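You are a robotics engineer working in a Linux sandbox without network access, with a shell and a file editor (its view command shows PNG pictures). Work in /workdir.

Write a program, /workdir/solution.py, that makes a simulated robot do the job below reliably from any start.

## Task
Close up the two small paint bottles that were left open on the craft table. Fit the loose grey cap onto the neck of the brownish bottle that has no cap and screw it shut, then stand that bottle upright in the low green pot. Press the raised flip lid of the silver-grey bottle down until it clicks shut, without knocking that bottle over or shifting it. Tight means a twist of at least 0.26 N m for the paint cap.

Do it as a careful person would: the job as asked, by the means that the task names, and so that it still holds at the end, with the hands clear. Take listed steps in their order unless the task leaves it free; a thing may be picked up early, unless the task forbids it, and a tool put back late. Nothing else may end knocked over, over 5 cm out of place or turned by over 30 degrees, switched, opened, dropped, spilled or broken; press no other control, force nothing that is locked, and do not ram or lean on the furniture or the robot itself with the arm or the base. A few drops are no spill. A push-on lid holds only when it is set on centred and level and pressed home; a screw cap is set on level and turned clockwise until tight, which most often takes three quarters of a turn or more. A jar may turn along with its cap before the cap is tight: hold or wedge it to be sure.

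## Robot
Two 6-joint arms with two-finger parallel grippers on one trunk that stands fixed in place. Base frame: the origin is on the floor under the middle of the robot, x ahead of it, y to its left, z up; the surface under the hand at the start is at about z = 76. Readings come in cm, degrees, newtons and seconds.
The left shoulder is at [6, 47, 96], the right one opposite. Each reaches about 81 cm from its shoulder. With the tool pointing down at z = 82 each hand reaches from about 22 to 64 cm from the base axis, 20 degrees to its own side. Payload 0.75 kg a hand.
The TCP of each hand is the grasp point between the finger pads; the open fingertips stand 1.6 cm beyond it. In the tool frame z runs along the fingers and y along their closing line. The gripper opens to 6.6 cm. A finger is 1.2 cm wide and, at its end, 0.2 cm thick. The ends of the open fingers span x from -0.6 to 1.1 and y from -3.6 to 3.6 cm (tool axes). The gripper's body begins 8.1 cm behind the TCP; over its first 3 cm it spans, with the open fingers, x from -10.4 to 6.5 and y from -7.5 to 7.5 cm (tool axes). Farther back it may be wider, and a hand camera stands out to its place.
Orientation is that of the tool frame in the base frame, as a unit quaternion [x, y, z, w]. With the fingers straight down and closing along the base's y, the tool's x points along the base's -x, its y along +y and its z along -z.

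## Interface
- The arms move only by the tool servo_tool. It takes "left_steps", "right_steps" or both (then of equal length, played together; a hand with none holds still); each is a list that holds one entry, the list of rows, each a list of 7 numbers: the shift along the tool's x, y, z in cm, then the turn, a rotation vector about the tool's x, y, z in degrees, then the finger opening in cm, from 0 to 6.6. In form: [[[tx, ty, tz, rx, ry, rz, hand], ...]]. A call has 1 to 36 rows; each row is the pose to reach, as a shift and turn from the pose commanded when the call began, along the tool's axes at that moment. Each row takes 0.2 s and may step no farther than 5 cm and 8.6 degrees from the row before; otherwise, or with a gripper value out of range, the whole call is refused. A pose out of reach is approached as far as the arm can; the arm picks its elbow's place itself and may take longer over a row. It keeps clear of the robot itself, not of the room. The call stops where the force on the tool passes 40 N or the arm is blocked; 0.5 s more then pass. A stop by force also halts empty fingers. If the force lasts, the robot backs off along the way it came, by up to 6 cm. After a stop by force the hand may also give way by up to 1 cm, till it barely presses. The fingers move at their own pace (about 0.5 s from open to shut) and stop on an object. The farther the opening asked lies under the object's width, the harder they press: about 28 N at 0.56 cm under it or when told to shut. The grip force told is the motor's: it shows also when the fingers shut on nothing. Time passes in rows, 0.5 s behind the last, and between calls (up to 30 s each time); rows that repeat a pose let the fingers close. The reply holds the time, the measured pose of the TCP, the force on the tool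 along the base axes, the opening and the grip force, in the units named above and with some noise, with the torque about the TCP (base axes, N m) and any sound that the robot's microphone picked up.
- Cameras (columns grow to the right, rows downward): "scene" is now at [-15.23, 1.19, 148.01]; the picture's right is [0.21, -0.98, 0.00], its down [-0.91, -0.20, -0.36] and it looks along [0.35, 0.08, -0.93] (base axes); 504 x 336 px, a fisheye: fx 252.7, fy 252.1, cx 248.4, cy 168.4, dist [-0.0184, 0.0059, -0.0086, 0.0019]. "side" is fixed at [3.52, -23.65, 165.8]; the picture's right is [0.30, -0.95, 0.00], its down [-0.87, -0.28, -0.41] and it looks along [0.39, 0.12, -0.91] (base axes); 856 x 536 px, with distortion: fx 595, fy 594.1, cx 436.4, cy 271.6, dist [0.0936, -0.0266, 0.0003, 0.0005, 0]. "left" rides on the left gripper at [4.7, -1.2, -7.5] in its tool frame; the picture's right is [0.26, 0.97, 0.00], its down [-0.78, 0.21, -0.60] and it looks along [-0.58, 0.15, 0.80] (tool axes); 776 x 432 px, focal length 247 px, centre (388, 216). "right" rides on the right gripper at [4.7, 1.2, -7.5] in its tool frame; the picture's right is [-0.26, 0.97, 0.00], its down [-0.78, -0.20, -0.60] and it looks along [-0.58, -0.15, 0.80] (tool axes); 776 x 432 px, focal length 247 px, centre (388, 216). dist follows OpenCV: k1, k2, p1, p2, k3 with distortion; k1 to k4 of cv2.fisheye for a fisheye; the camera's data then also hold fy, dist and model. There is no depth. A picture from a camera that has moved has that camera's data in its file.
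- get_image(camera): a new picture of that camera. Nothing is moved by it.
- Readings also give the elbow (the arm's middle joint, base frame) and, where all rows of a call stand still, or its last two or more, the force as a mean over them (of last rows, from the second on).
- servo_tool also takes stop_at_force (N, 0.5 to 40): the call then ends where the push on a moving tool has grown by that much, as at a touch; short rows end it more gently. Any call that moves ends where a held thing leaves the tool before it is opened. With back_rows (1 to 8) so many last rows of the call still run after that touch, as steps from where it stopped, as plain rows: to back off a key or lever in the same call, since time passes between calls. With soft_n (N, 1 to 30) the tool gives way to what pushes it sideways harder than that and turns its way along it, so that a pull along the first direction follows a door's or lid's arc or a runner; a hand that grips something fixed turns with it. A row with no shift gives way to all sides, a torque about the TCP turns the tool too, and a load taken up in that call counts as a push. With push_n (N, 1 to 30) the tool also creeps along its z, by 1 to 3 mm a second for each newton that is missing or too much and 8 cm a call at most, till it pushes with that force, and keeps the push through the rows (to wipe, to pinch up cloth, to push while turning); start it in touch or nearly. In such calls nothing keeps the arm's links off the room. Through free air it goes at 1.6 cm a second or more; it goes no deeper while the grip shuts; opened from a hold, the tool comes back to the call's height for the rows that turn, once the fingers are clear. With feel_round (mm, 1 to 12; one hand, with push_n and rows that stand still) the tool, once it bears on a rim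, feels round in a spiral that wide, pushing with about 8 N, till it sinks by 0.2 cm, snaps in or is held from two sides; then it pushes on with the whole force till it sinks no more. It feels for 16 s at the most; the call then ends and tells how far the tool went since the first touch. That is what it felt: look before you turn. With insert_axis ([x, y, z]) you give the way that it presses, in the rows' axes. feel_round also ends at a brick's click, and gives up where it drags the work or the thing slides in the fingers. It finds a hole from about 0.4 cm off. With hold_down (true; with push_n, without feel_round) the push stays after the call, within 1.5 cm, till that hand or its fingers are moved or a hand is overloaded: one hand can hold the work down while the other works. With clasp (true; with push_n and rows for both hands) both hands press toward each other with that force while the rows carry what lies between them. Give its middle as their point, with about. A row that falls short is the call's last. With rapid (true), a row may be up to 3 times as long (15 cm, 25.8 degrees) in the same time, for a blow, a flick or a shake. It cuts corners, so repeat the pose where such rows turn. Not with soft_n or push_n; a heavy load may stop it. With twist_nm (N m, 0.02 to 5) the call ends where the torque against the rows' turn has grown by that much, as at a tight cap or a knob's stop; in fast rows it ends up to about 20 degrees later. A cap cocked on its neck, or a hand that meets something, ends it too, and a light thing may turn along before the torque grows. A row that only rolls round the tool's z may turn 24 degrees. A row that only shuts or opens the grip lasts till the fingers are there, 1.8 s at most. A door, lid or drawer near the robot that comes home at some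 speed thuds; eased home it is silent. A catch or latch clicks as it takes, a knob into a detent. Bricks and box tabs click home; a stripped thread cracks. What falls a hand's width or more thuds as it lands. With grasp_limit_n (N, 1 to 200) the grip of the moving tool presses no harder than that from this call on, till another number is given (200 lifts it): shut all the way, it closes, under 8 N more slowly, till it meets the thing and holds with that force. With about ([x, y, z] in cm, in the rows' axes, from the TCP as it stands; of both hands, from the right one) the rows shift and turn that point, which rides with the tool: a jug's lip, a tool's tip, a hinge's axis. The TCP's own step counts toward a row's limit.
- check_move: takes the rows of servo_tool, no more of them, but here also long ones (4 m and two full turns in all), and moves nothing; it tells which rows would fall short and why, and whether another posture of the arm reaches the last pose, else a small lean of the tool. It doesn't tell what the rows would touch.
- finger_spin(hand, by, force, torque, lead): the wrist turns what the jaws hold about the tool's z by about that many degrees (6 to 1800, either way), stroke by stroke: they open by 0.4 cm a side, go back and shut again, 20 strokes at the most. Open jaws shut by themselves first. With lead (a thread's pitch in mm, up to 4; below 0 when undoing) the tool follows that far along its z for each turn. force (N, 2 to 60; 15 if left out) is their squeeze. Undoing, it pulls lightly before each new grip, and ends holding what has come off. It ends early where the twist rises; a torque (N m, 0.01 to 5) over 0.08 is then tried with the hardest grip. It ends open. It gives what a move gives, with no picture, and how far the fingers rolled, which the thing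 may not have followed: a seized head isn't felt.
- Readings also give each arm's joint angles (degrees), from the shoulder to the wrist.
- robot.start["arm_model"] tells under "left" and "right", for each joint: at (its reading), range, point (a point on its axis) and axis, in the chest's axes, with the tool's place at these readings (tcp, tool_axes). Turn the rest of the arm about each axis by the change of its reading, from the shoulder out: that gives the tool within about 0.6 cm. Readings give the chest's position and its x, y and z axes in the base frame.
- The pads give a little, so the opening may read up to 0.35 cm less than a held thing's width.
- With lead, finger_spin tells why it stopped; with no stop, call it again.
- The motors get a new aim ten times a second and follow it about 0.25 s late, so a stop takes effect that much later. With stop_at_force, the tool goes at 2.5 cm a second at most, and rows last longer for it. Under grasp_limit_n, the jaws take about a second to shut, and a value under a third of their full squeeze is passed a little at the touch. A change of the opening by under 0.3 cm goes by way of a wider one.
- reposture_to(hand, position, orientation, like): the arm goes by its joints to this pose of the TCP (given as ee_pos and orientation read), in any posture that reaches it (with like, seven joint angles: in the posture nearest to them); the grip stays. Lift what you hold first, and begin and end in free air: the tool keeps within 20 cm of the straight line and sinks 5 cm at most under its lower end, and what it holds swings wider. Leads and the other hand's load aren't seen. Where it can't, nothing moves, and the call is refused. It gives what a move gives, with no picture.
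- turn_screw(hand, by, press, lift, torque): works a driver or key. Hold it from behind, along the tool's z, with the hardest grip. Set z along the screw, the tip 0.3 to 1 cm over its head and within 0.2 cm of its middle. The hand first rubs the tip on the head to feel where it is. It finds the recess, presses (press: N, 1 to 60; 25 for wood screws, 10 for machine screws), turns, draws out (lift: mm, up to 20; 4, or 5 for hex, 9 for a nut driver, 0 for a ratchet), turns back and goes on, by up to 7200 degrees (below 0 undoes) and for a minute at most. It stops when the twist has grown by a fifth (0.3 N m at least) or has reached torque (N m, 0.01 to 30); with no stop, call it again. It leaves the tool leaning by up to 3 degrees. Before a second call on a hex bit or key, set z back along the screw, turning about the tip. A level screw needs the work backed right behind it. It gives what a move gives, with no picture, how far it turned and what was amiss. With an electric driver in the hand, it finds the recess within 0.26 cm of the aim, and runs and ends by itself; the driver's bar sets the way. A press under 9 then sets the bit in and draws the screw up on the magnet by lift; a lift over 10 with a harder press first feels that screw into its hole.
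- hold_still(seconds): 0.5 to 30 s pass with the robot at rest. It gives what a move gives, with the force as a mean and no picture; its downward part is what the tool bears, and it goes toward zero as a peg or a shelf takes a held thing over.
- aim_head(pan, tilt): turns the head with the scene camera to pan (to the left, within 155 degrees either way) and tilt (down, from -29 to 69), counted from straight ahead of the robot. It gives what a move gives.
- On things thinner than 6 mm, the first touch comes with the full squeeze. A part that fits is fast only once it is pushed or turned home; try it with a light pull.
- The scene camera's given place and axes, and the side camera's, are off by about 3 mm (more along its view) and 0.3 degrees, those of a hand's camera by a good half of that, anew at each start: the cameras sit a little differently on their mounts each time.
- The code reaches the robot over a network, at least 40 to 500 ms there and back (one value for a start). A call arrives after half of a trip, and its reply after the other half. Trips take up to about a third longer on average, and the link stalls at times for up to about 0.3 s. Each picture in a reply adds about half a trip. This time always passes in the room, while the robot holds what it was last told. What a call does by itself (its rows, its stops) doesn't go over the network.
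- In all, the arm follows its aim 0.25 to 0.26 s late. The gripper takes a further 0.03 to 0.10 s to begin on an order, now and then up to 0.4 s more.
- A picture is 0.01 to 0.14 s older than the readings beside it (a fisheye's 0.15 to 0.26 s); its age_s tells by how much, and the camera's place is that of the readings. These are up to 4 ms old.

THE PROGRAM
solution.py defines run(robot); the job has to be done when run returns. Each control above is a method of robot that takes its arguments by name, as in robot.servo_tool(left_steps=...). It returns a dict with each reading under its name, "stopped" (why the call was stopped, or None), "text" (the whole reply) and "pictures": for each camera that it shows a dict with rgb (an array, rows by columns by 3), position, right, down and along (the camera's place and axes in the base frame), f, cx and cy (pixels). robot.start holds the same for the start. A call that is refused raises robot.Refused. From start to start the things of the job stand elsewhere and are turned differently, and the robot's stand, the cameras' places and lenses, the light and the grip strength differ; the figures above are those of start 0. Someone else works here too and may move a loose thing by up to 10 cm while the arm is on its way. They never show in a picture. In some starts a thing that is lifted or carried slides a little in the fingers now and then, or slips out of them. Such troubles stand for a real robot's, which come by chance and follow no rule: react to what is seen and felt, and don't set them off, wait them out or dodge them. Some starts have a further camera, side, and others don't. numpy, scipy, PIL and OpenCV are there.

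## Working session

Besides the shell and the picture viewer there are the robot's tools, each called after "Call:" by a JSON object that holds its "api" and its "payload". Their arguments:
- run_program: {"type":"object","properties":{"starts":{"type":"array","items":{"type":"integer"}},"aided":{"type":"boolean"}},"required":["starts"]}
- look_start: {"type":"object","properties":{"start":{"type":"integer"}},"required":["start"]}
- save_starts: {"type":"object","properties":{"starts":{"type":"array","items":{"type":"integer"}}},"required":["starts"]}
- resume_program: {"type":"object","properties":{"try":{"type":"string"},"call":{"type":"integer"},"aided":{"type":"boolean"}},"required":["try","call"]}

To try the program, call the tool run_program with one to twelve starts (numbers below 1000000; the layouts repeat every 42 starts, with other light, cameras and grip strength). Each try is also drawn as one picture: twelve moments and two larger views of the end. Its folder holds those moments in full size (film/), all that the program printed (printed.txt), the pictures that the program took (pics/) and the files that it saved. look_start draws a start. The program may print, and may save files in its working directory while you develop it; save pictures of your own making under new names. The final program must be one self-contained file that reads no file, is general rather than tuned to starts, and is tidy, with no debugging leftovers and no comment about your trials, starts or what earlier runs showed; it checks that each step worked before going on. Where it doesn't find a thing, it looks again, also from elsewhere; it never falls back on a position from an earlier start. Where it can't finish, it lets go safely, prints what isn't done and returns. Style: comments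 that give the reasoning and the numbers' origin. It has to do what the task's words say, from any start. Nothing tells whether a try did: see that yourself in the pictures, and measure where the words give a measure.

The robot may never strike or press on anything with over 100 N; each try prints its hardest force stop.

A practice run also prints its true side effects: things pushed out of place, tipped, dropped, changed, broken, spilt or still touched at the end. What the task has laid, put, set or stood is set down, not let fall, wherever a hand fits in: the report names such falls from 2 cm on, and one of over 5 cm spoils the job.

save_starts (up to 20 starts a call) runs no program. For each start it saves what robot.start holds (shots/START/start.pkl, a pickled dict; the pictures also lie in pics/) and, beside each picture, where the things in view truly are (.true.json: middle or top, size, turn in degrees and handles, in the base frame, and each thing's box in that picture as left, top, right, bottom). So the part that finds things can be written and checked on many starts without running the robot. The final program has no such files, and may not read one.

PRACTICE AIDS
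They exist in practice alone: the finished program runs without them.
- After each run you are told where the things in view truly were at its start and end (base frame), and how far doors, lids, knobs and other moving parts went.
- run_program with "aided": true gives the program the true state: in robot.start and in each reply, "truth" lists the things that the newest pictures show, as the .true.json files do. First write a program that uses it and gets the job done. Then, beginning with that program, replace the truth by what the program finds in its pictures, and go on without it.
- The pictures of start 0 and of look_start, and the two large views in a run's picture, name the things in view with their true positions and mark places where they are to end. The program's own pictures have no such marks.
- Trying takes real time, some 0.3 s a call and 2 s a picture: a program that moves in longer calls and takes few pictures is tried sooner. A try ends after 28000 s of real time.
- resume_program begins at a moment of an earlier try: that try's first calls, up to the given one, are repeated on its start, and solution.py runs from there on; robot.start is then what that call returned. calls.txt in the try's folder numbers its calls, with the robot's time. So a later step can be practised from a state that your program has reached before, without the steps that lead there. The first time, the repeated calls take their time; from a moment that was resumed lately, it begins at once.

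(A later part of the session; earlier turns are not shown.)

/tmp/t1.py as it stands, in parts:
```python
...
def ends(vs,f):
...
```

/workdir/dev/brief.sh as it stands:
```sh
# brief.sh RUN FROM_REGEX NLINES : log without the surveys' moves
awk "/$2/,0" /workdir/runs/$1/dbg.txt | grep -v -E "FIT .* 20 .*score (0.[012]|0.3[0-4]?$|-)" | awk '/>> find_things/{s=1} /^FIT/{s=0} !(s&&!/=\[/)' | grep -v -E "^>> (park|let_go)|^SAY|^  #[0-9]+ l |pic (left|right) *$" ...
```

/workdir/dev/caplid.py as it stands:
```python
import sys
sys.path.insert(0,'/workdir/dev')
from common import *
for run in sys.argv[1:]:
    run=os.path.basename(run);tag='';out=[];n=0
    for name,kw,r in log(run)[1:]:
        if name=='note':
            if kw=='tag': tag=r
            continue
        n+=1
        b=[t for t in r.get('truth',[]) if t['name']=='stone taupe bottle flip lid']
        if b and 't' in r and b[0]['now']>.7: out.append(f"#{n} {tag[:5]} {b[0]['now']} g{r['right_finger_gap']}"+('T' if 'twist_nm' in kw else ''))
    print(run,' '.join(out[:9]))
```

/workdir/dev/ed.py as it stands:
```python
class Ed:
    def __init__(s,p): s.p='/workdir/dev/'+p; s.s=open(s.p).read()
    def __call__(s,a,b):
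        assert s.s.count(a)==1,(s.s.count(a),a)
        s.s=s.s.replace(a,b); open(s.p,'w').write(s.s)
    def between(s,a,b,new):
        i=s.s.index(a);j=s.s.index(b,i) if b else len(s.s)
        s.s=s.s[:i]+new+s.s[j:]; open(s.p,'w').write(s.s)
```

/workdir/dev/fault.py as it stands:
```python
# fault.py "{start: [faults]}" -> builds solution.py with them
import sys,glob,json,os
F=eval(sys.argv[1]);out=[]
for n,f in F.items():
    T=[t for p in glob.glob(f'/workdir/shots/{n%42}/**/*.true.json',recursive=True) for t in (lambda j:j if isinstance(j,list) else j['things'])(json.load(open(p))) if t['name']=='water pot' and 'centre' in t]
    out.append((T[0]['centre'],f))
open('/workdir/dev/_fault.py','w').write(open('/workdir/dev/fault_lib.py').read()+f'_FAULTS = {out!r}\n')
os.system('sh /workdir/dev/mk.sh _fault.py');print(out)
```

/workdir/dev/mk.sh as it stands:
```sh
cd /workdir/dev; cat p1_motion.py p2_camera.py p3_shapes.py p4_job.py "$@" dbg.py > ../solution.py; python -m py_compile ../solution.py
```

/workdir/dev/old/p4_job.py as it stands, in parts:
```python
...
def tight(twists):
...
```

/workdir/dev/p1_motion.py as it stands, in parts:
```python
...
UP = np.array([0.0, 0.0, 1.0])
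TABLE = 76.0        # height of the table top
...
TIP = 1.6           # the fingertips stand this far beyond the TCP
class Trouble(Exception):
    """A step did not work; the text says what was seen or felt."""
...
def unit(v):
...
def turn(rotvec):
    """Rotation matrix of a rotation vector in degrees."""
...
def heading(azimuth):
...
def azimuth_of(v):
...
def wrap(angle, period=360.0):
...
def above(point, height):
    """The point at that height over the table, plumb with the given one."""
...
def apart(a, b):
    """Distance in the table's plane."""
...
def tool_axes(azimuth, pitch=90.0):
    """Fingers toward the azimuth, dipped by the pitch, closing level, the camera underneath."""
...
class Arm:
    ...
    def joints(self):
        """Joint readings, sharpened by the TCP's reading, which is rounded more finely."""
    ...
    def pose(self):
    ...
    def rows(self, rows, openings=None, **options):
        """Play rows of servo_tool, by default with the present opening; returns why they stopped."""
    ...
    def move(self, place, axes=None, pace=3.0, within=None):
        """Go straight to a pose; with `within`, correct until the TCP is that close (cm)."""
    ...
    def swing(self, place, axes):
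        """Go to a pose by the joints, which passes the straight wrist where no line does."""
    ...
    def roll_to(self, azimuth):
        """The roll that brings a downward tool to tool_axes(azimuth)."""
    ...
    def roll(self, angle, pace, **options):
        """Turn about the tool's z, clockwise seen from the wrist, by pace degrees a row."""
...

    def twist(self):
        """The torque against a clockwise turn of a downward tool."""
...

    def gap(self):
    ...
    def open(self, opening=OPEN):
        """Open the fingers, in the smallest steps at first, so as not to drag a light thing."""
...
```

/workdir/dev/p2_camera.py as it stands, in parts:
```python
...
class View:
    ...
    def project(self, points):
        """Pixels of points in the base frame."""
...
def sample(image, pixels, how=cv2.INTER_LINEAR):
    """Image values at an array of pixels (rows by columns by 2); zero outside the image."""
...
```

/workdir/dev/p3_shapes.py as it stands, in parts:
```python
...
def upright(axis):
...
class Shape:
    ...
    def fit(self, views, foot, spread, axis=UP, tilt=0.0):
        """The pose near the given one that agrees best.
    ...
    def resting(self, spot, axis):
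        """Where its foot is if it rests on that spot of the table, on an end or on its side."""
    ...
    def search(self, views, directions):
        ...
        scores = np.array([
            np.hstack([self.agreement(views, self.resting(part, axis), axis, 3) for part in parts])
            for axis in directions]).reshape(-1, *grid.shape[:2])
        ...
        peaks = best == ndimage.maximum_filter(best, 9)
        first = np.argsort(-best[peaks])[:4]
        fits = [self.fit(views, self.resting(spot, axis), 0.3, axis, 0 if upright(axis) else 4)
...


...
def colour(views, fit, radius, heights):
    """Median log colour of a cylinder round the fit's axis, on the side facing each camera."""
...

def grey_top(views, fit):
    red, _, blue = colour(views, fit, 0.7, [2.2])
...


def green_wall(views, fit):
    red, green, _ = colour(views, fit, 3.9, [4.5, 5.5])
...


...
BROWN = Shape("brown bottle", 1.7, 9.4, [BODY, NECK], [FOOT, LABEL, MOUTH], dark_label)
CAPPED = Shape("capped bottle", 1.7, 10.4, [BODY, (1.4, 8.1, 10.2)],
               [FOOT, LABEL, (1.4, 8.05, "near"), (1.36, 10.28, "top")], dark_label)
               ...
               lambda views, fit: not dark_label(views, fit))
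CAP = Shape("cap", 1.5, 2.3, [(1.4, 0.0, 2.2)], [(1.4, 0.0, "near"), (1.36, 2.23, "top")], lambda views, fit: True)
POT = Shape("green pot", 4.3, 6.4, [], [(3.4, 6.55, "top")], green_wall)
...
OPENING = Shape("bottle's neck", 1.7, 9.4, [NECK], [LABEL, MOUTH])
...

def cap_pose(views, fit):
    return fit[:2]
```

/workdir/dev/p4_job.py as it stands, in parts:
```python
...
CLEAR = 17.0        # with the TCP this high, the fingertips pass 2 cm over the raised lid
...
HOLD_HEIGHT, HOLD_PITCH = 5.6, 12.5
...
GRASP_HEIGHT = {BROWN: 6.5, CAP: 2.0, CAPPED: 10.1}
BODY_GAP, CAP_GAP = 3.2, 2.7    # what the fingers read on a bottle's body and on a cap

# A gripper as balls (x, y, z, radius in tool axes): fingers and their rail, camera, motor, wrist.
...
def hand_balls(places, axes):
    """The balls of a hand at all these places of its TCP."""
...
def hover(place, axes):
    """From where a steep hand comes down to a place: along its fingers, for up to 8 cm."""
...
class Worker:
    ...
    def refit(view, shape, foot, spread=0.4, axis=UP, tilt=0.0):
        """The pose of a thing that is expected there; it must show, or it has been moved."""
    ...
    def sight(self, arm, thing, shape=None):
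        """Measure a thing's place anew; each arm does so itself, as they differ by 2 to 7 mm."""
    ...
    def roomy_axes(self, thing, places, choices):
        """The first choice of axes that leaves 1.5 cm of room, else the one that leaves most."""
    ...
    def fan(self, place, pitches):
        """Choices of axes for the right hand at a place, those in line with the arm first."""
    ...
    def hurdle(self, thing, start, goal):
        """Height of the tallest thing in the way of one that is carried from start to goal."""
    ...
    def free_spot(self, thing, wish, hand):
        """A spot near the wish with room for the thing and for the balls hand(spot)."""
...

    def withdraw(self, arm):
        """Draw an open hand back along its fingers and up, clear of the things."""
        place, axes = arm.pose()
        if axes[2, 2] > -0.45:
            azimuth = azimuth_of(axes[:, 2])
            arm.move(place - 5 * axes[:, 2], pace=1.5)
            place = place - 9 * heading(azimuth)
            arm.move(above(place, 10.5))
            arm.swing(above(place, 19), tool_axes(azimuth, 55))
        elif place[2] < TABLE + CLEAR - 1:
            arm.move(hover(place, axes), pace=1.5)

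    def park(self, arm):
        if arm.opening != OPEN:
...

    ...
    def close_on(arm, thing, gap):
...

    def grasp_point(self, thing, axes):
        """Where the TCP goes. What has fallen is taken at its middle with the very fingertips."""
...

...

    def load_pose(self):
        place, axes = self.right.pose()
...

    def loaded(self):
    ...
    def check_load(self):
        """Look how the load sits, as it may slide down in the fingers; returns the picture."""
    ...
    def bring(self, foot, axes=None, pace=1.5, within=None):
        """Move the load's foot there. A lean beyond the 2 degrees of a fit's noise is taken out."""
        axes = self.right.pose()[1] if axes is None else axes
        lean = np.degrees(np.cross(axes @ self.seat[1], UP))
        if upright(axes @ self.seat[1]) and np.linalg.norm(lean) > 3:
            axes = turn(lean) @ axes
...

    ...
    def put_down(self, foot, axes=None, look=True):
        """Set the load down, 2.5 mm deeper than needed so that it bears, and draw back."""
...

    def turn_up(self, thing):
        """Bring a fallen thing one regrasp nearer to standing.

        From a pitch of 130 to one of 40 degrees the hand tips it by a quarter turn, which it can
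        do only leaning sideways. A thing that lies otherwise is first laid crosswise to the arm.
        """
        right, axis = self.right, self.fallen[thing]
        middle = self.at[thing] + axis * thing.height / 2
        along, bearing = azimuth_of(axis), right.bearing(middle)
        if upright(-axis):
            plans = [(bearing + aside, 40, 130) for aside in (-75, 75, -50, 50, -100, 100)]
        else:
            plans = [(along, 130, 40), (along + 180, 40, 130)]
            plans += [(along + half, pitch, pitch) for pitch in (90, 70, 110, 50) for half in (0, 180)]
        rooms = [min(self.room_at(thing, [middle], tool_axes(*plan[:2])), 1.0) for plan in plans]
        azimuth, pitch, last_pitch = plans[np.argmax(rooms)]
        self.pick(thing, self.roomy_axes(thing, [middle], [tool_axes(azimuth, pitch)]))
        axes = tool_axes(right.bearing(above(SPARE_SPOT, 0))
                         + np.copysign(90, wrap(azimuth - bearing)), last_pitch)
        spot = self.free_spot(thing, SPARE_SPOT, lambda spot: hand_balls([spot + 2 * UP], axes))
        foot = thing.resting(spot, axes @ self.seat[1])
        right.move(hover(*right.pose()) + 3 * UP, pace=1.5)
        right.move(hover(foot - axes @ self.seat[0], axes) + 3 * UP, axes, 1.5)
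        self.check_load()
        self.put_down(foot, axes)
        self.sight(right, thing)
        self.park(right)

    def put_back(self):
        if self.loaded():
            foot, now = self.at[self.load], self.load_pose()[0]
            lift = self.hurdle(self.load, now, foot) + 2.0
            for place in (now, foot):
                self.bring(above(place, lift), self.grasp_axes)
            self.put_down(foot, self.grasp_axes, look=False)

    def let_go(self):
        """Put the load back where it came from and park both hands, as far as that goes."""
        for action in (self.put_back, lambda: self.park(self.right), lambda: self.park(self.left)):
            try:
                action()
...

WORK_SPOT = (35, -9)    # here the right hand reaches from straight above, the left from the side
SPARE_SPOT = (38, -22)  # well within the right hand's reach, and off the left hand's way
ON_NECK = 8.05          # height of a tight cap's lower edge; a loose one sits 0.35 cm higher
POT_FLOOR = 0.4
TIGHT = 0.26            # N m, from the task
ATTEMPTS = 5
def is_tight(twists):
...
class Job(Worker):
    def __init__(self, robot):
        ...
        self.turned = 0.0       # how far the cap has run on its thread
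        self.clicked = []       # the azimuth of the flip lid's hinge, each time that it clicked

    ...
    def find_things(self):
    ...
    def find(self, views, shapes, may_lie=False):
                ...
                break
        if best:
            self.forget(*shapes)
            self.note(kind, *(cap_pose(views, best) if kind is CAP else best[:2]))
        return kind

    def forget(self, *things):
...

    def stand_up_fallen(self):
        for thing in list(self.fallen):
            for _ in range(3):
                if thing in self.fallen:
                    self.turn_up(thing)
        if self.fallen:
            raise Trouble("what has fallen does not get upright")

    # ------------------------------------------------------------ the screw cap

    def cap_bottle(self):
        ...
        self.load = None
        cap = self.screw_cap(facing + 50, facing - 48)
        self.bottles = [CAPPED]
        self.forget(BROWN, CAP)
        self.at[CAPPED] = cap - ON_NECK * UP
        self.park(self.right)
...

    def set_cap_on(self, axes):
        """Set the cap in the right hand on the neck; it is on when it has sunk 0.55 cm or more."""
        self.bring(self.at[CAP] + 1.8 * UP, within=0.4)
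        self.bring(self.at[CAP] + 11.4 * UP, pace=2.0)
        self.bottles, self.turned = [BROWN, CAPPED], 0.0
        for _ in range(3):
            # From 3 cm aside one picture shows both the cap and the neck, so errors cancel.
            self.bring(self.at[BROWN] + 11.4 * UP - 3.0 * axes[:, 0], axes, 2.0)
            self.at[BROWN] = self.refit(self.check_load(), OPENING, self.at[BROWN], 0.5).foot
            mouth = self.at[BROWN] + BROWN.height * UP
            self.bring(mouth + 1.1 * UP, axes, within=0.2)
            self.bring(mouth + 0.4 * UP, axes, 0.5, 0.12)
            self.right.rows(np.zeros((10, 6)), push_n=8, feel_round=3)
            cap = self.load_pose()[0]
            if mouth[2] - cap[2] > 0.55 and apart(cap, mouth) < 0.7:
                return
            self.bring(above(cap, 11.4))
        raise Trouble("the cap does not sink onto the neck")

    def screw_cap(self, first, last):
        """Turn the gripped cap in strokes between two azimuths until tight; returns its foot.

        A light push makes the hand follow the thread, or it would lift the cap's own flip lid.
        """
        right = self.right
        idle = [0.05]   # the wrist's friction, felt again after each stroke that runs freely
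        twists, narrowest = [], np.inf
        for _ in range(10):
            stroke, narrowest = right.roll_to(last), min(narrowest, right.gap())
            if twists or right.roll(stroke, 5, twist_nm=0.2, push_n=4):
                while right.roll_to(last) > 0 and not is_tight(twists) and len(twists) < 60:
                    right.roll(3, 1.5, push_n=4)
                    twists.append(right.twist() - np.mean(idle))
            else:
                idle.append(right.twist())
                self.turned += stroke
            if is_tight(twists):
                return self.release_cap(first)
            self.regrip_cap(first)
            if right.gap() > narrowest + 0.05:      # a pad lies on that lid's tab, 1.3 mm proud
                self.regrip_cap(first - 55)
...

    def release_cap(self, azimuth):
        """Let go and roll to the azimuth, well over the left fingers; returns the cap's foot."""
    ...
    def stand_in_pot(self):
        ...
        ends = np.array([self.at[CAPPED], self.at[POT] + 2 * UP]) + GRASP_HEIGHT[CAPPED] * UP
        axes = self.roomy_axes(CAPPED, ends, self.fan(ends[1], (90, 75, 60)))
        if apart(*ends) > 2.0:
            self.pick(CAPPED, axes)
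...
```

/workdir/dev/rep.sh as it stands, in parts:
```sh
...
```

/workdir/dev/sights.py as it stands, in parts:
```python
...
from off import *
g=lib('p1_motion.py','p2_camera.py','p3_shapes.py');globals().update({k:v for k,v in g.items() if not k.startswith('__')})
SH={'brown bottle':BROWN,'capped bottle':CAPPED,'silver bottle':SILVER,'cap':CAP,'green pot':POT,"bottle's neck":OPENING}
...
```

```bash
cd /workdir && cp -r dev dev_bak_035 && cat > /tmp/e.py <<'EOF'
import sys
sys.path.insert(0,'/workdir/dev')
from ed import Ed
e=Ed('p1_motion.py')
e('''    def twist(self):''','''    def ease_off(self):
        """Drop the push that the soft joints have stored: a stop resets the command to the pose."""
        self.rows(np.outer(range(1, 8), [0, 0, 0.1, 0, 0, 0]), stop_at_force=0.5)

    def twist(self):''')

e=Ed('p3_shapes.py')
e("self.resting(part, axis), axis, 3)","self.resting(part, axis), axis, 2)")
e("first = np.argsort(-best[peaks])[:4]","first = np.argsort(-best[peaks])[:5]")
e.between("def grey_top","def green_wall",'''def grey_side(views, fit):
    red, _, blue = colour(views, fit, 1.4, [0.6, 1.1, 1.6])
    return red - blue < 9


''')
e("(1.36, 2.23, \"top\")], lambda views, fit: True)","(1.36, 2.23, \"top\")], grey_side)")
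e.between("def cap_pose",None,'''def cap_pose(views, fit):
    """Foot and axis of a cap. Its outline is alike both ways round, but its open end is dark."""
    side = colour(views, fit, 1.4, [0.6, 1.1, 1.6]).mean()
    top = fit.foot + CAP.height * fit.axis
    votes = 0
    for view in views:
        for sign, end in ((1, top), (-1, fit.foot)):
            pixels = view.project(end + 0.4 * np.cross(fit.axis, [np.eye(3), -np.eye(3)]))
            if sign * unit(view.place - end) @ fit.axis > 0.3 and sample(view.free, pixels).all():
                dark = np.log(np.median(sample(view.rgb, pixels)) + 5) < side - 0.4
                votes += -sign if dark else sign
    return (fit.foot, fit.axis) if votes >= 0 else (top, -fit.axis)
''')

e=Ed('p4_job.py')
e('''BODY_GAP, CAP_GAP = 3.2, 2.7    # what the fingers read on a bottle's body and on a cap
''','''BODY_GAP, CAP_GAP = 3.2, 2.65   # what the fingers read on a bottle's body and on a cap
WORK_SPOT = (35, -9)    # here the right hand reaches from straight above, the left from the side
SPARE_SPOT = (38, -22)  # well within the right hand's reach, and off the left hand's way
''')
e('''WORK_SPOT = (35, -9)    # here the right hand reaches from straight above, the left from the side
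SPARE_SPOT = (38, -22)  # well within the right hand's reach, and off the left hand's way
ON_NECK''','ON_NECK')
e.between("    def withdraw(self, arm):","    def park(self",'''    def withdraw(self, arm):
        """Draw an open hand back along its fingers and up, clear of the things."""
        place, axes = arm.pose()
        if arm.joints()[4] < 0:     # a wrist that is bent upward has to swing through straight
            azimuth = azimuth_of(axes[:, 2])
            arm.move(place - 5 * axes[:, 2], pace=1.5)
            place = place - 9 * heading(azimuth)
            arm.move(above(place, max(place[2] - TABLE, 10.5)))
            arm.swing(above(place, 19), tool_axes(azimuth, 55))
        elif place[2] < TABLE + CLEAR - 1:
            arm.move(hover(place, axes), pace=1.5)

''')
e.between("    def grasp_point(self","    def load_pose",'''    def grasp_point(self, thing):
        """Where the TCP goes; on what has fallen, so low that the fingertips just miss the table."""
        if thing in self.fallen:
            along = CAP.height / 2 if thing is CAP else HOLD_HEIGHT
            return above(self.at[thing] + along * self.fallen[thing], TIP + 0.5)
        return self.at[thing] + GRASP_HEIGHT[thing] * UP

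    def pick(self, thing, axes):
        """Grip a thing with the right hand, looking twice on the way down."""
        right = self.right
        right.move(hover(self.grasp_point(thing), axes), axes)
        for back, within in ((4.0, 0.4), (0.0, 0.15)):
            self.sight(right, thing)
            right.move(self.grasp_point(thing) - back * axes[:, 2], axes, 1.5, within)
        place, tool = right.pose()
        by_cap = thing is CAP or (thing is CAPPED and thing not in self.fallen)
        self.close_on(right, thing, CAP_GAP if by_cap else BODY_GAP)
        self.load, self.grasp_axes = thing, axes
        self.seat = (self.at[thing] - place) @ tool, self.fallen.get(thing, UP) @ tool

''')
e('''A lean beyond the 2 degrees of a fit's noise is taken out."""''','''A lean beyond a fit's noise, 5 degrees, is taken out."""''')
e("np.linalg.norm(lean) > 3:","np.linalg.norm(lean) > 5:")
e("if upright(axes @ self.seat[1]) and np.linalg.norm(lean)","if self.load not in self.fallen and np.linalg.norm(lean)")
e.between("    def turn_up(self","    def let_go",'''    def turn_up(self, thing):
        """Bring a fallen thing one regrasp nearer to standing.

        The hand grips it at a pitch of 110 degrees and levels out as far as its camera clears the
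        table; a cap then settles the last 20 degrees by itself. Where that grip is out of reach,
        the thing is only fetched nearer and laid crosswise to the arm.
        """
        right, axis, grasp = self.right, self.fallen[thing], self.grasp_point(thing)
        along = right.bearing(grasp) if upright(-axis) else azimuth_of(axis)
        choices = [tool_axes(along, 110)] + [tool_axes(along + half, pitch)
                                             for pitch in (90, 70, 50) for half in (0, 180)]
        axes = self.roomy_axes(thing, [grasp], choices)
        wish, flattest = (SPARE_SPOT, 40) if thing is CAP else (WORK_SPOT, 20)

        def turns(spot):
            bearing = right.bearing(spot)
            if axes is choices[0]:
                return [tool_axes(bearing, pitch) for pitch in np.linspace(110, flattest, 5)]
            return [turn(UP * wrap(bearing + 90 - along, 180)) @ axes]

        spot = self.free_spot(thing, wish, lambda spot: np.vstack(
            [hand_balls([spot + 3 * UP], turned) for turned in turns(spot)]))
        self.pick(thing, axes)
        first, *others = way = turns(spot)
        foot = thing.resting(spot, way[-1] @ self.seat[1])
        over = foot - way[-1] @ self.seat[0] + 3 * UP
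        right.move(hover(grasp, axes), pace=1.5)
        right.move(above(over, CLEAR), first, 1.5)
        right.move(over, pace=1.5)
        self.check_load()
        for turned in others:
            right.swing(over, turned)
        self.put_down(foot, way[-1], look=False)

    def put_back(self):
        if self.loaded():
            foot, now = self.at[self.load], self.load_pose()[0]
            lift = self.hurdle(self.load, now, foot) + 2.0
            self.bring(above(now, lift), within=0.5)
            self.bring(above(foot, lift), self.grasp_axes)
            self.put_down(foot, self.grasp_axes, look=False)

''')
e('''        if best:
            self.forget(*shapes)
''','''        self.forget(*shapes)
        if best:
''')
e.between("    def stand_up_fallen","    # ------------------------------------------------------------ the screw cap",'''    def stand_up_fallen(self):
        """A cap on its head takes the most regrasps: one to fetch it and two to tip it."""
        for _ in range(4):
            if not self.fallen:
                return
            self.turn_up(next(iter(self.fallen)))
            self.find_things()
        raise Trouble("what has fallen does not get upright")

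''')
e('''        cap = self.screw_cap(facing + 50, facing - 48)
''','''        self.screw_cap(facing + 50, facing - 48)
        self.cap_grip = azimuth_of(-self.right.pose()[1][:, 0])
        cap = self.release_cap(facing + 50)
''')
e('''        self.clicked = [] ''','''        self.cap_grip = 0.0     # the hand's azimuth as it made the cap tight
        self.clicked = [] ''')
e.between("    def set_cap_on","    def release_cap",'''    def set_cap_on(self, axes):
        """Set the cap in the right hand on the neck.

        It fits with 1 mm of play and then sinks by 1 cm. As the push builds up, the soft arm
        slides 3 mm outward, so it aims that much short; later tries aim 2 mm round that point.
        """
        right = self.right
        self.bring(self.at[CAP] + 1.8 * UP, within=0.4)
        self.bring(self.at[CAP] + OVER_NECK * UP, pace=2.0)
        self.bottles, self.turned = [BROWN, CAPPED], 0.0
        for aside in [0.0, 0.0] + [0.2 * heading(azimuth) for azimuth in (0, 120, 240)]:
            # From 3 cm away one picture shows both the cap and the neck, so errors cancel.
            self.bring(self.at[BROWN] + OVER_NECK * UP - 3.0 * axes[:, 0], axes, 2.0)
            view = self.check_load()
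            self.at[BROWN] = self.refit(view, OPENING, self.at[BROWN], [0.5, 0.5, 0.15]).foot
            mouth = self.at[BROWN] + BROWN.height * UP
            aim = mouth + aside - 0.3 * heading(right.bearing(mouth))
            self.bring(aim + 1.6 * UP, axes)
            self.bring(aim + 0.5 * UP, axes, 0.5, 0.2)
            for push in ({"push_n": 4}, {"push_n": 8, "feel_round": 6}):
                right.rows(np.zeros((15, 6)), **push)
                cap = self.load_pose()[0]
                if mouth[2] - cap[2] > 0.45 and apart(cap, mouth) < 1.2 and self.loaded():
                    right.ease_off()
                    return
            right.ease_off()
            self.bring(above(cap, OVER_NECK), pace=0.5, within=0.5)
            # The search may have tipped the bottle by a few degrees; let go, it stands up again.
            self.left.open(BODY_GAP + 1)
            self.close_on(self.left, BROWN, BODY_GAP)
        raise Trouble("the cap does not sink onto the neck")

    def screw_cap(self, first, last):
        """Turn the gripped cap in strokes between two azimuths until it is tight.

        A light push makes the hand follow the thread, or it would lift the cap's own flip lid.
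        """
        right = self.right
        idle = [0.05]   # the wrist's friction, felt again after each stroke that runs freely
        twists = []
        for _ in range(12):
            stroke = right.roll_to(last)
            if twists or right.roll(stroke, 5, twist_nm=0.2, push_n=4):
                while right.roll_to(last) > 0 and not is_tight(twists) and len(twists) < 60:
                    right.roll(3, 1.5, push_n=4)
                    twists.append(right.twist() - np.mean(idle))
            else:
                idle.append(right.twist())
            self.turned += stroke - right.roll_to(last)
            if is_tight(twists):
                if self.turned > 180:
                    return
                # Stiff well short of three quarters of a turn, it sits cocked: back it off.
                right.roll(right.roll_to(first), 5, push_n=4)
                self.turned, twists = 0.0, []
            self.regrip_cap(first)
            if right.gap() > CAP_GAP + 0.05:    # a pad lies on the lid's tab, 1 mm proud
                self.regrip_cap(first - 55)
        raise Trouble("the cap does not get tight")

''')
e('''POT_FLOOR = 0.4
''','''OVER_NECK = BROWN.height + 2.0
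POT_FLOOR = 0.4
''')
e('''        axes = self.roomy_axes(CAPPED, ends, self.fan(ends[1], (90, 75, 60)))
''','''        off_tab = [tool_axes(self.cap_grip), tool_axes(self.cap_grip + 180)]
        axes = self.roomy_axes(CAPPED, ends, off_tab + self.fan(ends[1], (90, 75, 60)))
''')
EOF
python /tmp/e.py && python dev/fault.py "{37:[('drop capped bottle',0.4)],38:[('drop cap',0.4)],39:[('drop cap',0.3,[0,-40,0],0)], 36:[('drop brown bottle',0.5)]}"
```

```text
[([40.8, -30.8, 79.2], [('drop capped bottle', 0.4)]), ([41.1, -37.8, 79.2], [('drop cap', 0.4)]), ([40.2, -38.6, 79.2], [('drop cap', 0.3, [0, -40, 0], 0)]), ([39.4, -34.5, 79.2], [('drop brown bottle', 0.5)])]
```

Call:
{"api": "run_program", "payload": {"starts": [36,37,38,39], "aided": true}}

```text
start 36: the program ran to its end; ended at 580 s after 270 calls; force stops 0; side effects: none; picture: runs/035_start36/film.png
truly, at the start (base frame, cm): stone taupe paint bottle middle [44.9, -5.8, 80.7], turned -101.0 degrees; water pot top [39.4, -34.5, 76.4], turned -16.0 degrees; silver bottle flip lid middle [48.2, 3.6, 87.2], turned to 70.0 degrees (shut 0.0, open 150.0); paint cap middle [47.0, 4.0, 84.9], turned 180.0 degrees; silver paint bottle middle [47.0, 4.0, 80.7], turned 180.0 degrees; stone taupe bottle flip lid middle [47.0, -22.0, 78.0], turned to -0.0 degrees (shut 0.0, open 150.0); water pot middle [39.4, -34.5, 79.2], turned -16.0 degrees; paint cap middle [47.0, -22.0, 76.8], turned 180.0 degrees; flat paintbrush middle [57.8, -14.7, 77.2], turned 0.0 degrees; clay heart middle [64.4, -6.6, 77.4], turned 180.0 degrees; tea biscuit middle [67.5, 23.8, 79.2], turned 177.0 degrees; tea biscuit middle [68.2, 22.2, 79.0], turned 177.0 degrees; grape middle [70.4, 18.3, 79.9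], turned 180.0 degrees; grape middle [71.7, 16.6, 80.7], turned 180.0 degrees; grape middle [71.4, 19.9, 80.6], turned 180.0 degrees; grape middle [72.5, 19.2, 82.2], turned 180.0 degrees
truly, at the end (base frame, cm): stone taupe paint bottle middle [39.4, -34.6, 81.1], turned -117.0 degrees; water pot top [39.4, -34.5, 76.4], turned -16.0 degrees; silver bottle flip lid middle [47.0, 3.9, 86.0], turned to -0.0 degrees (shut 0.0, open 150.0); stone taupe bottle flip lid middle [39.4, -34.6, 86.4], turned to -0.0 degrees (shut 0.0, open 150.0); paint cap middle [39.4, -34.6, 85.3], turned 131.0 degrees; water pot middle [39.4, -34.5, 79.2], turned -16.0 degrees; paint cap middle [47.0, 3.9, 84.9], turned 178.0 degrees; red paint dish middle [45.0, -58.0, 77.3], turned 180.0 degrees; silver paint bottle middle [47.0, 3.9, 80.7], turned 178.0 degrees; fine paintbrush middle [33.0, -68.3, 76.4], turned -89.0 degrees; blue paint dish middle [45.0, -66.5, 77.3], turned 180.0 degrees; wide paintbrush middle [37.0, -68.3, 76.4], turned -89.0 degrees; blank canvas middle [63.0, -51.0, 76.8], turned -92.0 degrees; flat paintbrush middle [57.8, -14.7, 77.2], turned 0.0 degrees; tea biscuit middle [68.2, 22.2, 79.0], turned 177.0 degrees; yellow paint dish middle [45.0, -75.0, 77.3], turned 180.0 degrees
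truly, parts that move: silver bottle flip lid turns from 0 (shut) to 150 (open) degrees: 70 at the start, -0 to 70 on the way, -0 at the end; stone taupe bottle flip lid turns from 0 (shut) to 150 (open) degrees: -0 at the start, -0 to -0 on the way, -0 at the end; raw sienna bottle flip lid turns from 0 (shut) to 150 (open) degrees: 0 at the start, 0 to 0 on the way, 0 at the end; snow white bottle flip lid turns from 0 (shut) to 150 (open) degrees: -0 at the start, -0 to -0 on the way, -0 at the end; ivory bottle flip lid turns from 0 (shut) to 150 (open) degrees: -0 at the start, -0 to -0 on the way, -0 at the end
Trouble: test: dropped
Done: screwing the cap on the brown bottle
Done: standing that bottle in the green pot
Done: shutting the silver bottle's flip lid

start 37: the program ran to its end; ended at 669 s after 324 calls; force stops 0; side effects: none; picture: runs/035_start37/film.png
truly, at the start (base frame, cm): stone taupe paint bottle middle [48.8, -7.7, 80.7], turned -14.0 degrees; water pot top [40.8, -30.8, 76.4], turned -33.0 degrees; silver bottle flip lid middle [53.2, 3.6, 87.2], turned to 70.0 degrees (shut 0.0, open 150.0); paint cap middle [52.0, 4.0, 84.9], turned 180.0 degrees; silver paint bottle middle [52.0, 4.0, 80.7], turned 180.0 degrees; water pot middle [40.8, -30.8, 79.2], turned -33.0 degrees; stone taupe bottle flip lid middle [52.0, -22.0, 78.0], turned to -0.0 degrees (shut 0.0, open 150.0); paint cap middle [52.0, -22.0, 76.8], turned 180.0 degrees; flat paintbrush middle [62.8, -14.7, 77.2], turned 0.0 degrees; right table drawer middle [47.9, -29.0, 65.3], slid to 0.0 (shut 0.0, open 33.0)
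truly, at the end (base frame, cm): stone taupe paint bottle middle [40.8, -30.7, 81.1], turned -42.0 degrees; water pot top [40.8, -30.8, 76.4], turned -33.0 degrees; silver bottle flip lid middle [52.2, 3.8, 86.0], turned to -0.0 degrees (shut 0.0, open 150.0); stone taupe bottle flip lid middle [40.8, -30.7, 86.4], turned to -0.0 degrees (shut 0.0, open 150.0); paint cap middle [40.8, -30.7, 85.3], turned 110.0 degrees; water pot middle [40.8, -30.8, 79.2], turned -33.0 degrees; red paint dish middle [50.0, -58.0, 77.3], turned 180.0 degrees; paint cap middle [52.2, 3.8, 84.9], turned -180.0 degrees; silver paint bottle middle [52.2, 3.8, 80.7], turned -180.0 degrees; fine paintbrush middle [38.0, -68.3, 76.4], turned -89.0 degrees; right table drawer middle [47.9, -29.0, 65.3], slid to 0.0 (shut 0.0, open 33.0); wide paintbrush middle [42.0, -68.3, 76.4], turned -89.0 degrees; blue paint dish middle [50.0, -66.5, 77.3], turned 180.0 degrees; left table drawer middle [48.0, 43.0, 65.3], slid to 0.0 (shut 0.0, open 33.0); blank canvas middle [68.0, -51.0, 76.8], turned -92.0 degrees; flat paintbrush middle [62.8, -14.7, 77.2], turned 0.0 degrees
truly, parts that move: silver bottle flip lid turns from 0 (shut) to 150 (open) degrees: 70 at the start, -0 to 70 on the way, -0 at the end; stone taupe bottle flip lid turns from 0 (shut) to 150 (open) degrees: -0 at the start, -0 to 0.3 on the way, -0 at the end; right table drawer slides from 0 (shut) to 330 (open) mm: 0 at the start, 0 to 0 on the way, 0 at the end; left table drawer slides from 0 (shut) to 330 (open) mm: 0 at the start, 0 to 0 on the way, 0 at the end; raw sienna bottle flip lid turns from 0 (shut) to 150 (open) degrees: 0 at the start, 0 to 0 on the way, 0 at the end
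Trouble: stopped in row 8 (right hand): the held thing left the tool; the commanded pose is now the measured one
Trouble: test: dropped
Done: screwing the cap on the brown bottle
Done: standing that bottle in the green pot
Done: shutting the silver bottle's flip lid

start 38: the program ran to its end; ended at 541 s after 261 calls; force stops 0; side effects: none; picture: runs/035_start38/film.png
truly, at the start (base frame, cm): stone taupe paint bottle middle [46.2, -6.4, 80.7], turned 165.0 degrees; water pot top [41.1, -37.8, 76.4], turned 43.0 degrees; silver bottle flip lid middle [48.2, 3.6, 87.2], turned to 70.0 degrees (shut 0.0, open 150.0); paint cap middle [47.0, 4.0, 84.9], turned 180.0 degrees; silver paint bottle middle [47.0, 4.0, 80.7], turned -180.0 degrees; stone taupe bottle flip lid middle [47.0, -22.0, 78.0], turned to -0.0 degrees (shut 0.0, open 150.0); water pot middle [41.1, -37.8, 79.2], turned 43.0 degrees; paint cap middle [47.0, -22.0, 76.8], turned 180.0 degrees; flat paintbrush middle [57.9, -14.7, 77.2], turned 0.0 degrees; clay heart middle [64.4, -6.6, 77.4], turned 180.0 degrees; clay flower middle [69.9, -16.9, 78.9], turned -180.0 degrees; tea biscuit middle [68.1, 22.3, 79.0], turned 177.0 degrees; grape middle [70.4, 18.3, 79.9], turned -180.0 degrees; tea biscuit middle [67.4, 23.8, 79.2], turned 177.0 degrees; grape middle [71.7, 16.7, 80.7], turned -180.0 degrees; red paint dish middle [45.0, -58.0, 77.3], turned 180.0 degrees
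truly, at the end (base frame, cm): stone taupe paint bottle middle [41.1, -37.8, 81.1], turned 164.0 degrees; water pot top [41.1, -37.8, 76.4], turned 43.0 degrees; silver bottle flip lid middle [47.0, 3.9, 86.0], turned to -0.0 degrees (shut 0.0, open 150.0); stone taupe bottle flip lid middle [41.1, -37.8, 86.4], turned to -0.0 degrees (shut 0.0, open 150.0); paint cap middle [41.1, -37.8, 85.3], turned 94.0 degrees; water pot middle [41.1, -37.8, 79.2], turned 43.0 degrees; paint cap middle [47.0, 3.9, 84.9], turned 180.0 degrees; red paint dish middle [45.0, -58.0, 77.3], turned 180.0 degrees; silver paint bottle middle [47.0, 3.9, 80.7], turned 180.0 degrees; fine paintbrush middle [33.0, -68.3, 76.4], turned -89.0 degrees; blue paint dish middle [45.0, -66.5, 77.3], turned 180.0 degrees; wide paintbrush middle [37.0, -68.3, 76.4], turned -89.0 degrees; blank canvas middle [63.0, -51.0, 76.8], turned -92.0 degrees; flat paintbrush middle [57.9, -14.7, 77.2], turned 0.0 degrees; tea biscuit middle [68.1, 22.3, 79.0], turned 177.0 degrees; yellow paint dish middle [45.0, -75.0, 77.3], turned 180.0 degrees
truly, parts that move: silver bottle flip lid turns from 0 (shut) to 150 (open) degrees: 70 at the start, -0 to 70 on the way, -0 at the end; stone taupe bottle flip lid turns from 0 (shut) to 150 (open) degrees: -0 at the start, -0 to 5.1 on the way, -0 at the end; ivory bottle flip lid turns from 0 (shut) to 150 (open) degrees: -0 at the start, -0 to -0 on the way, -0 at the end; golden yellow bottle flip lid turns from 0 (shut) to 150 (open) degrees: 0 at the start, 0 to 0 on the way, 0 at the end; raw sienna bottle flip lid turns from 0 (shut) to 150 (open) degrees: 0 at the start, 0 to 0 on the way, 0 at the end; snow white bottle flip lid turns from 0 (shut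) to 150 (open) degrees: -0 at the start, -0 to -0 on the way, -0 at the end; dryer switch turns from -10 (shut) to 10 (open) degrees: -10 at the start, -10 to -10 on the way, -10 at the end
Trouble: test: dropped
Done: screwing the cap on the brown bottle
Done: standing that bottle in the green pot
Done: shutting the silver bottle's flip lid

start 39: the program ran to its end; ended at 947 s after 447 calls; force stops 0; side effects: none; picture: runs/035_start39/film.png
truly, at the start (base frame, cm): stone taupe paint bottle middle [47.4, -8.1, 80.7], turned -71.0 degrees; water pot top [40.2, -38.6, 76.4], turned -42.0 degrees; silver bottle flip lid middle [48.2, 3.6, 87.2], turned to 70.0 degrees (shut 0.0, open 150.0); paint cap middle [47.0, 4.0, 84.9], turned 180.0 degrees; silver paint bottle middle [47.0, 4.0, 80.7], turned 180.0 degrees; stone taupe bottle flip lid middle [47.0, -22.0, 78.0], turned to -0.0 degrees (shut 0.0, open 150.0); paint cap middle [47.0, -22.0, 76.8], turned 180.0 degrees; water pot middle [40.2, -38.6, 79.2], turned -42.0 degrees; flat paintbrush middle [57.8, -14.7, 77.2], turned 0.0 degrees; clay heart middle [64.4, -6.6, 77.4], turned 180.0 degrees; clay flower middle [69.9, -16.9, 78.9], turned 180.0 degrees; tea biscuit middle [67.5, 23.8, 79.2], turned 177.0 degrees; tea biscuit middle [68.2, 22.2, 79.0], turned 177.0 degrees; grape middle [70.4, 18.3, 79.9], turned 180.0 degrees; grape middle [71.7, 16.6, 80.7], turned 180.0 degrees; grape middle [72.5, 19.2, 82.2], turned 180.0 degrees
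truly, at the end (base frame, cm): stone taupe paint bottle middle [40.2, -38.7, 81.1], turned -72.0 degrees; water pot top [40.2, -38.6, 76.4], turned -42.0 degrees; silver bottle flip lid middle [46.9, 3.9, 86.0], turned to -0.0 degrees (shut 0.0, open 150.0); stone taupe bottle flip lid middle [40.2, -38.7, 86.4], turned to -0.0 degrees (shut 0.0, open 150.0); paint cap middle [40.2, -38.7, 85.3], turned -156.0 degrees; water pot middle [40.2, -38.6, 79.2], turned -42.0 degrees; paint cap middle [46.9, 3.9, 84.9], turned 179.0 degrees; red paint dish middle [45.0, -58.0, 77.3], turned 180.0 degrees; silver paint bottle middle [46.9, 3.9, 80.7], turned 179.0 degrees; fine paintbrush middle [33.0, -68.3, 76.4], turned -89.0 degrees; blue paint dish middle [45.0, -66.5, 77.3], turned 180.0 degrees; wide paintbrush middle [37.0, -68.3, 76.4], turned -89.0 degrees; blank canvas middle [63.0, -51.0, 76.8], turned -92.0 degrees; flat paintbrush middle [57.8, -14.7, 77.2], turned 0.0 degrees; tea biscuit middle [67.5, 23.8, 79.2], turned 177.0 degrees; tea biscuit middle [68.2, 22.2, 79.0], turned 177.0 degrees
truly, parts that move: silver bottle flip lid turns from 0 (shut) to 150 (open) degrees: 70 at the start, -0 to 70 on the way, -0 at the end; stone taupe bottle flip lid turns from 0 (shut) to 150 (open) degrees: -0 at the start, -0 to 0.2 on the way, -0 at the end; raw sienna bottle flip lid turns from 0 (shut) to 150 (open) degrees: 0 at the start, 0 to 0 on the way, 0 at the end; snow white bottle flip lid turns from 0 (shut) to 150 (open) degrees: -0 at the start, -0 to -0 on the way, -0 at the end; ivory bottle flip lid turns from 0 (shut) to 150 (open) degrees: -0 at the start, -0 to -0 on the way, -0 at the end
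Trouble: test: dropped
Done: screwing the cap on the brown bottle
Done: standing that bottle in the green pot
Done: shutting the silver bottle's flip lid
```

```bash
cd /workdir && sh dev/rep.sh 035; echo; sed 's/q6 [-0-9.]* //; s/Tz [-0-9.]* //' runs/035_start37/dbg.txt | grep -B9 -A7 "held thing left" | head -24 | cut -c1-230; python dev/caplid.py runs/035_start38; grep -c ">> turn_up" runs/035_*/dbg.txt; sh dev/brief.sh 035_start39 ">> turn_up" 200 | grep -E "turn_up|cap=|FIT cap .*score 0.[4-9]" | head -60
```

```text
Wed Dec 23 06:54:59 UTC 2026
035_start36 270 #53 !! carry test: dropped | SAY Trouble: test: dropped | #238 capped bottle d=0.34 lean=0.67 s=0.72
035_start37 324 #165 !! carry stopped in row 8 (right hand): the held thing left the tool; the commanded pose is now the measured o | SAY Trouble: stopped in row 8 (right hand): the held thing left the tool; the commanded pose is now the measured one | #222 !! carry test: dropped | SAY Trouble: test: dropped | #289 capped bottle d=0.37 lean=0.3 s=0.72
035_start38 261 #56 brown bottle d=1.98 lean=1.03 s=0.67 | #85 !! set_cap_on test: dropped | SAY Trouble: test: dropped | #161 cap d=0.23 lean=7.08 s=0.82 | #220 capped bottle d=0.58 lean=0.27 s=0.71 | #232 capped bottle d=0.35 lean=0.54 s=0.72
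035_start39 447 #88 !! set_cap_on test: dropped | SAY Trouble: test: dropped | #141 cap d=0.12 lean=53.95 s=0.71 | #144 cap d=0.08 lean=53.3 s=0.78 | #152 cap d=0.81 lean=42.16 s=0.63 | #202 cap d=0.16 lean=44.23 s=0.73 | #204 cap d=0.08 lean=44.6 s=0.76 | #214 cap d=2.03 lean=44.61 s=0.77
035_start36 #53 brown [45.  -5.9 82.7]->[40.4 -7.4 80.7]
035_start37 #222 brown [35.7 -8.3 88.8]->[ 37.5 -16.3  80.7] | #222 cap [35.8 -8.3 93. ]->[ 37.5 -16.3  84.9]
035_start38 #85 cap [ 46.9 -22.2  88. ]->[ 43.6 -17.3  76.8]
035_start39 #88 cap [ 45.2 -18.3  88.9]->[ 36.6 -18.9  77.4] | #222 cap [ 36.2 -22.9  77.4]->[ 35.6 -23.5  76.8]

LID 342 72 LID 342 0 cpu 54.07 LID 342 72 LID 342 6 cpu 62.68 LID 342 72 LID 342 0 cpu 55.5 LID 342 72 LID 342 0 cpu 131.47 
FIT capped bottle 1 [35.27 -8.1  76.38] d [-0.21  0.04  0.12] score 0.7
  #159 r p [35.59, -8.73, 90.36] F [3.3, 1.8, 1.3] g 6.53 0.1    
  #160 pic right 
FIT capped bottle 1 [35.25 -8.12 76.41] d [-0.02 -0.02  0.02] score 0.65
  #161 r p [35.38, -8.91, 86.44] F [-6.2, -7.1, -1.1] g 6.53 0.0    
  #162 r p [35.61, -8.75, 86.32] F [-4.5, -6.8, -2.5] g 6.53 0.0    
  #163 r p [35.58, -8.74, 86.32] F [9.6, 9.4, -0.4] g 6.53 0.1    
  #164 r p [35.57, -8.74, 86.34] F [4.6, 5.2, -0.4] g 2.63 33.1    brown=[[35.5,-8.5,80.7],-34.0,0] cap=[[35.5,-8.5,84.9],118.0,0]
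>> carry  
  #165 r p [35.62, -8.54, 94.07] F [5.6, 7.7, 4.0] g 0.0 22.4  ): the held thing left the tool; the commanded pose is now the measured   brown=[[35.8,-8.4,80.7],-42.0,0] cap=[[35.8,-8.4,84.9],109.0,0]
!! carry stopped in row 8 (right hand): the held thing left the tool; the commanded pose is now the measured one
!! stand_in_pot stopped in row 8 (right hand): the held thing left the tool; the commanded pose is now the measured one
SAY Trouble: stopped in row 8 (right hand): the held thing left the tool; the commanded pose is now the measured one
>> let_go
>> park right
  #166 r p [35.62, -8.54, 94.04] F [-6.9, -7.3, -3.2] g 6.61 0.0    
  #167 r p [31.49, -38.16, 97.94] F [0.2, -0.2, 0.3] g 6.61 0.0    
>> park left
  #168 l p [30.52, 25.22, 99.83] F [-2.8, 2.9, -5.7] g 6.59 0.0    
>> find_things
035_start38 #160 set_c 1.7 g2.74 #162 set_c 1.7 g2.74 #163 set_c 1.7 g2.74 #164 set_c 1.7 g2.74 #165 set_c 1.6 g2.74 #166 set_c 1.6 g2.74 #167 screw 5.1 g2.74T
runs/035_start36/dbg.txt:0
runs/035_start37/dbg.txt:0
runs/035_start38/dbg.txt:0
runs/035_start39/dbg.txt:2
>> turn_up cap
FIT cap 1 [ 35.92 -19.03 77.45] d [ 0.12 0.08 -0.06] lean [53.95 18.76] score 0.71
FIT cap 1 [ 35.91 -19.07 77.53] d [-0.01 -0.04 0.08] lean [53.3 20.97] score 0.78
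 #148 r p [37.3, -19.47, 77.9] g 2.63 32.9 cap=[[36.6,-18.8,77.5],-70.0,90]
 #149 r p [34.27, -20.28, 92.79] g 2.63 32.5 cap=[[33.9,-20.0,92.4],-70.0,90]
 #150 r p [35.8, -22.36, 92.64] g 2.63 33.2 cap=[[35.8,-21.6,92.4],-142.0,90]
 #151 r p [35.79, -22.68, 81.3] g 2.63 32.7 cap=[[35.7,-21.8,81.0],-141.0,89]
FIT cap 1 [ 35.66 -21.97 80.19] d [ 0.44 -0.79 -0.81] lean [ 38.52 -42.16] score 0.63
 #153 r p [35.36, -22.06, 79.23] g 2.63 33.2 cap=[[35.3,-21.1,78.9],-142.0,90]
 #154 r p [35.46, -21.76, 79.25] g 2.63 32.5 cap=[[35.4,-20.8,78.9],-141.0,90]
 #155 r p [35.41, -21.78, 78.45] g 2.63 33.1 cap=[[35.3,-20.9,78.1],-141.0,90]
 #156 r p [35.52, -21.72, 78.52] g 6.61 0.0 cap=[[35.4,-20.7,77.4],-141.0,90]
FIT cap 20 [ 34.88 -19.97 77.5 ] d [ 0.05 -0.02 -0. ] lean [ 38.22 -42.67] score 0.55
>> turn_up cap
FIT cap 1 [ 34.97 -19.98 77.65] d [ 0.09 -0.01 0.16] lean [ 36.42 -44.23] score 0.73
FIT cap 1 [ 34.97 -19.9 77.72] d [-0. 0.08 0.06] lean [ 35.93 -44.6 ] score 0.76
 #210 r p [35.91, -20.89, 78.46] g 2.63 33.2 cap=[[35.4,-20.7,77.5],-140.0,89]
 #211 r p [37.69, -22.91, 93.17] g 2.63 32.7 cap=[[37.4,-22.8,92.1],-139.0,90]
 #212 r p [37.53, -22.33, 93.3] g 2.63 33.4 cap=[[37.5,-22.4,92.5],-53.0,89]
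 #213 r p [37.54, -22.59, 80.68] g 2.63 33.0 cap=[[37.5,-22.7,79.9],-53.0,90]
FIT cap 1 [ 37.17 -23.28 78.13] d [ 0.48 -0.26 -2.03] lean [44.61 35.55] score 0.77
 #215 r p [37.61, -22.79, 80.21] g 2.63 33.0 cap=[[37.6,-22.6,79.4],-73.0,72]
 #216 r p [37.95, -22.96, 80.52] g 2.63 32.9 cap=[[37.9,-22.4,79.9],-87.0,55]
 #217 r p [38.25, -23.2, 80.43] g 2.63 33.3 cap=[[38.1,-22.3,79.9],-96.0,37]
 #218 r p [38.59, -24.0, 80.25] g 2.63 32.7 cap=[[38.1,-22.4,80.0],-101.0,20]
 #219 r p [36.99, -24.68, 78.24] g 2.63 32.8 cap=[[36.5,-23.0,78.0],-101.0,20]
 #220 r p [36.7, -24.64, 78.28] g 2.63 33.5 cap=[[36.2,-23.0,78.0],-101.0,20]
 #221 r p [36.75, -24.63, 77.71] g 2.63 33.0 cap=[[36.2,-22.9,77.4],-101.0,20]
 #222 r p [36.83, -24.68, 77.74] g 6.61 0.1 cap=[[35.6,-23.5,76.8],-103.0,0]
FIT cap 20 [ 35.63 -23.4 76.2 ] d [0.03 0.2 0.2 ] score 0.62
FIT cap 1 [ 35.71 -23.38 76.04] d [ 0.08 0.03 -0.16] score 0.71
FIT cap 1 [ 35.67 -23.38 76.18] d [-0.04 -0. 0.14] score 0.71
 #285 r p [35.71, -23.6, 79.73] g 2.66 33.3 cap=[[35.6,-23.5,78.5],-103.0,0]
 #286 r p [35.58, -23.48, 89.57] g 2.66 33.3 cap=[[35.6,-23.5,88.3],-104.0,0]
 #287 r p [38.23, -10.42, 89.56] g 2.63 32.6 cap=[[38.1,-10.1,88.2],-164.0,0]
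FIT cap 1 [ 38.1 -10.03 87.72] d [0.02 0.1 0.05] lean [-0.34 0.81] score 0.84
 #289 r p [34.94, -9.84, 88.5] g 2.63 32.7 cap=[[34.8,-9.5,87.2],-164.0,1]
 #290 r p [35.15, -9.58, 88.34] g 2.63 32.7 cap=[[35.0,-9.2,87.0],-164.0,1]
 #291 r p [34.99, -9.67, 87.91] g 2.63 33.1 cap=[[34.9,-9.3,86.6],-165.0,0]
 #292 r p [35.22, -9.42, 87.5] g 2.63 33.1 {'push_n': 4} cap=[[35.1,-9.1,86.2],-165.0,2]
 #295 r p [35.17, -9.58, 86.35] g 2.63 33.5 {'twist_nm': 0.2, 'push_n': 4} brown=[[35.3,-9.1,80.7],-71.0,0] cap=[[35.3,-9.1,85.1],108.0,0]
 #296 r p [35.12, -9.55, 86.31] g 5.54 0.1 brown=[[35.2,-9.1,80.7],-72.0,0] cap=[[35.2,-9.2,85.1],107.0,0]
 #298 r p [34.96, -9.76, 86.87] g 5.54 0.0 brown=[[35.2,-9.2,80.7],-72.0,0] cap=[[35.1,-9.2,85.1],107.0,0]
FIT cap 1 [35.11 -9.12 84.53] d [0.03 0.14 0.15] score 0.76
 #306 r p [35.17, -9.44, 86.87] g 5.49 0.1 cap=[[35.0,-9.2,85.1],107.0,0]
FIT cap 1 [35. -9.15 84.62] d [-0.11 -0.02 -0.27] score 0.74
 #312 r p [35.03, -9.41, 86.89] g 2.66 33.2 brown=[[35.1,-9.2,80.7],-72.0,0] cap=[[35.1,-9.2,85.1],107.0,0]
 #313 r p [35.12, -9.35, 86.86] g 2.66 33.1 {'twist_nm': 0.2, 'push_n': 4} brown=[[35.2,-9.1,80.7],-72.0,0] cap=[[35.2,-9.1,85.1],64.0,0]
 #314 r p [35.13, -9.24, 86.64] g 5.46 0.1 cap=[[35.1,-9.1,85.1],64.0,0]
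 #316 r p [34.99, -9.36, 87.33] g 5.46 0.1 brown=[[35.1,-9.2,80.7],-72.0,0] cap=[[35.1,-9.2,85.1],64.0,0]
FIT cap 1 [35.09 -9.08 84.46] d [ 0.04 -0.04 -0.42] score 0.77
 #322 r p [35.15, -9.43, 86.67] g 5.54 0.0 cap=[[35.0,-9.2,85.1],64.0,0]
FIT cap 1 [35. -9.16 84.51] d [-0.08 -0.04 -0.19] score 0.69
 #331 r p [35.1, -9.4, 86.79] g 2.77 32.8 brown=[[35.1,-9.2,80.7],-72.0,0] cap=[[35.1,-9.2,85.1],64.0,0]
 #332 r p [35.22, -9.37, 86.73] g 2.77 33.3 {'twist_nm': 0.2, 'push_n': 4} brown=[[35.2,-9.1,80.7],-72.0,0] cap=[[35.2,-9.1,85.0],21.0,0]
 #333 r p [35.22, -9.25, 86.35] g 5.46 0.1 brown=[[35.1,-9.1,80.7],-72.0,0] cap=[[35.1,-9.1,85.0],21.0,0]
FIT cap 1 [35.09 -9.08 84.49] d [-0.06 -0.02 -0.26] score 0.69
 #337 r p [35.19, -9.4, 86.83] g 5.46 0.1 cap=[[35.1,-9.2,85.0],21.0,0]
 #341 r p [35.2, -9.45, 86.66] g 2.66 32.7 {'twist_nm': 0.2, 'push_n': 4} brown=[[35.3,-9.1,80.7],-72.0,0] cap=[[35.3,-9.1,84.9],-77.0,0]
 #342 r p [35.2, -9.29, 86.53] g 5.49 0.0 brown=[[35.1,-9.1,80.7],-72.0,0] cap=[[35.1,-9.1,85.0],-77.0,0]Traceback (most recent call last):
  File "/workdir/dev/tight.py", line 20, in <module>
    out.append(f"{r['right_wrist_torque'][2]:.2f}"[1:]+(f"/{(y0[0]-y0[1]-y[0]+y[1]-180)%360+180:.0f}/{(y0[1]-y[1]+180)%360-180:.0f}" if y else ''));G=r['left_gripper_force'],r['right_gripper_force']
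                                                             ~~^^^
TypeError: 'NoneType' object is not subscriptable
```

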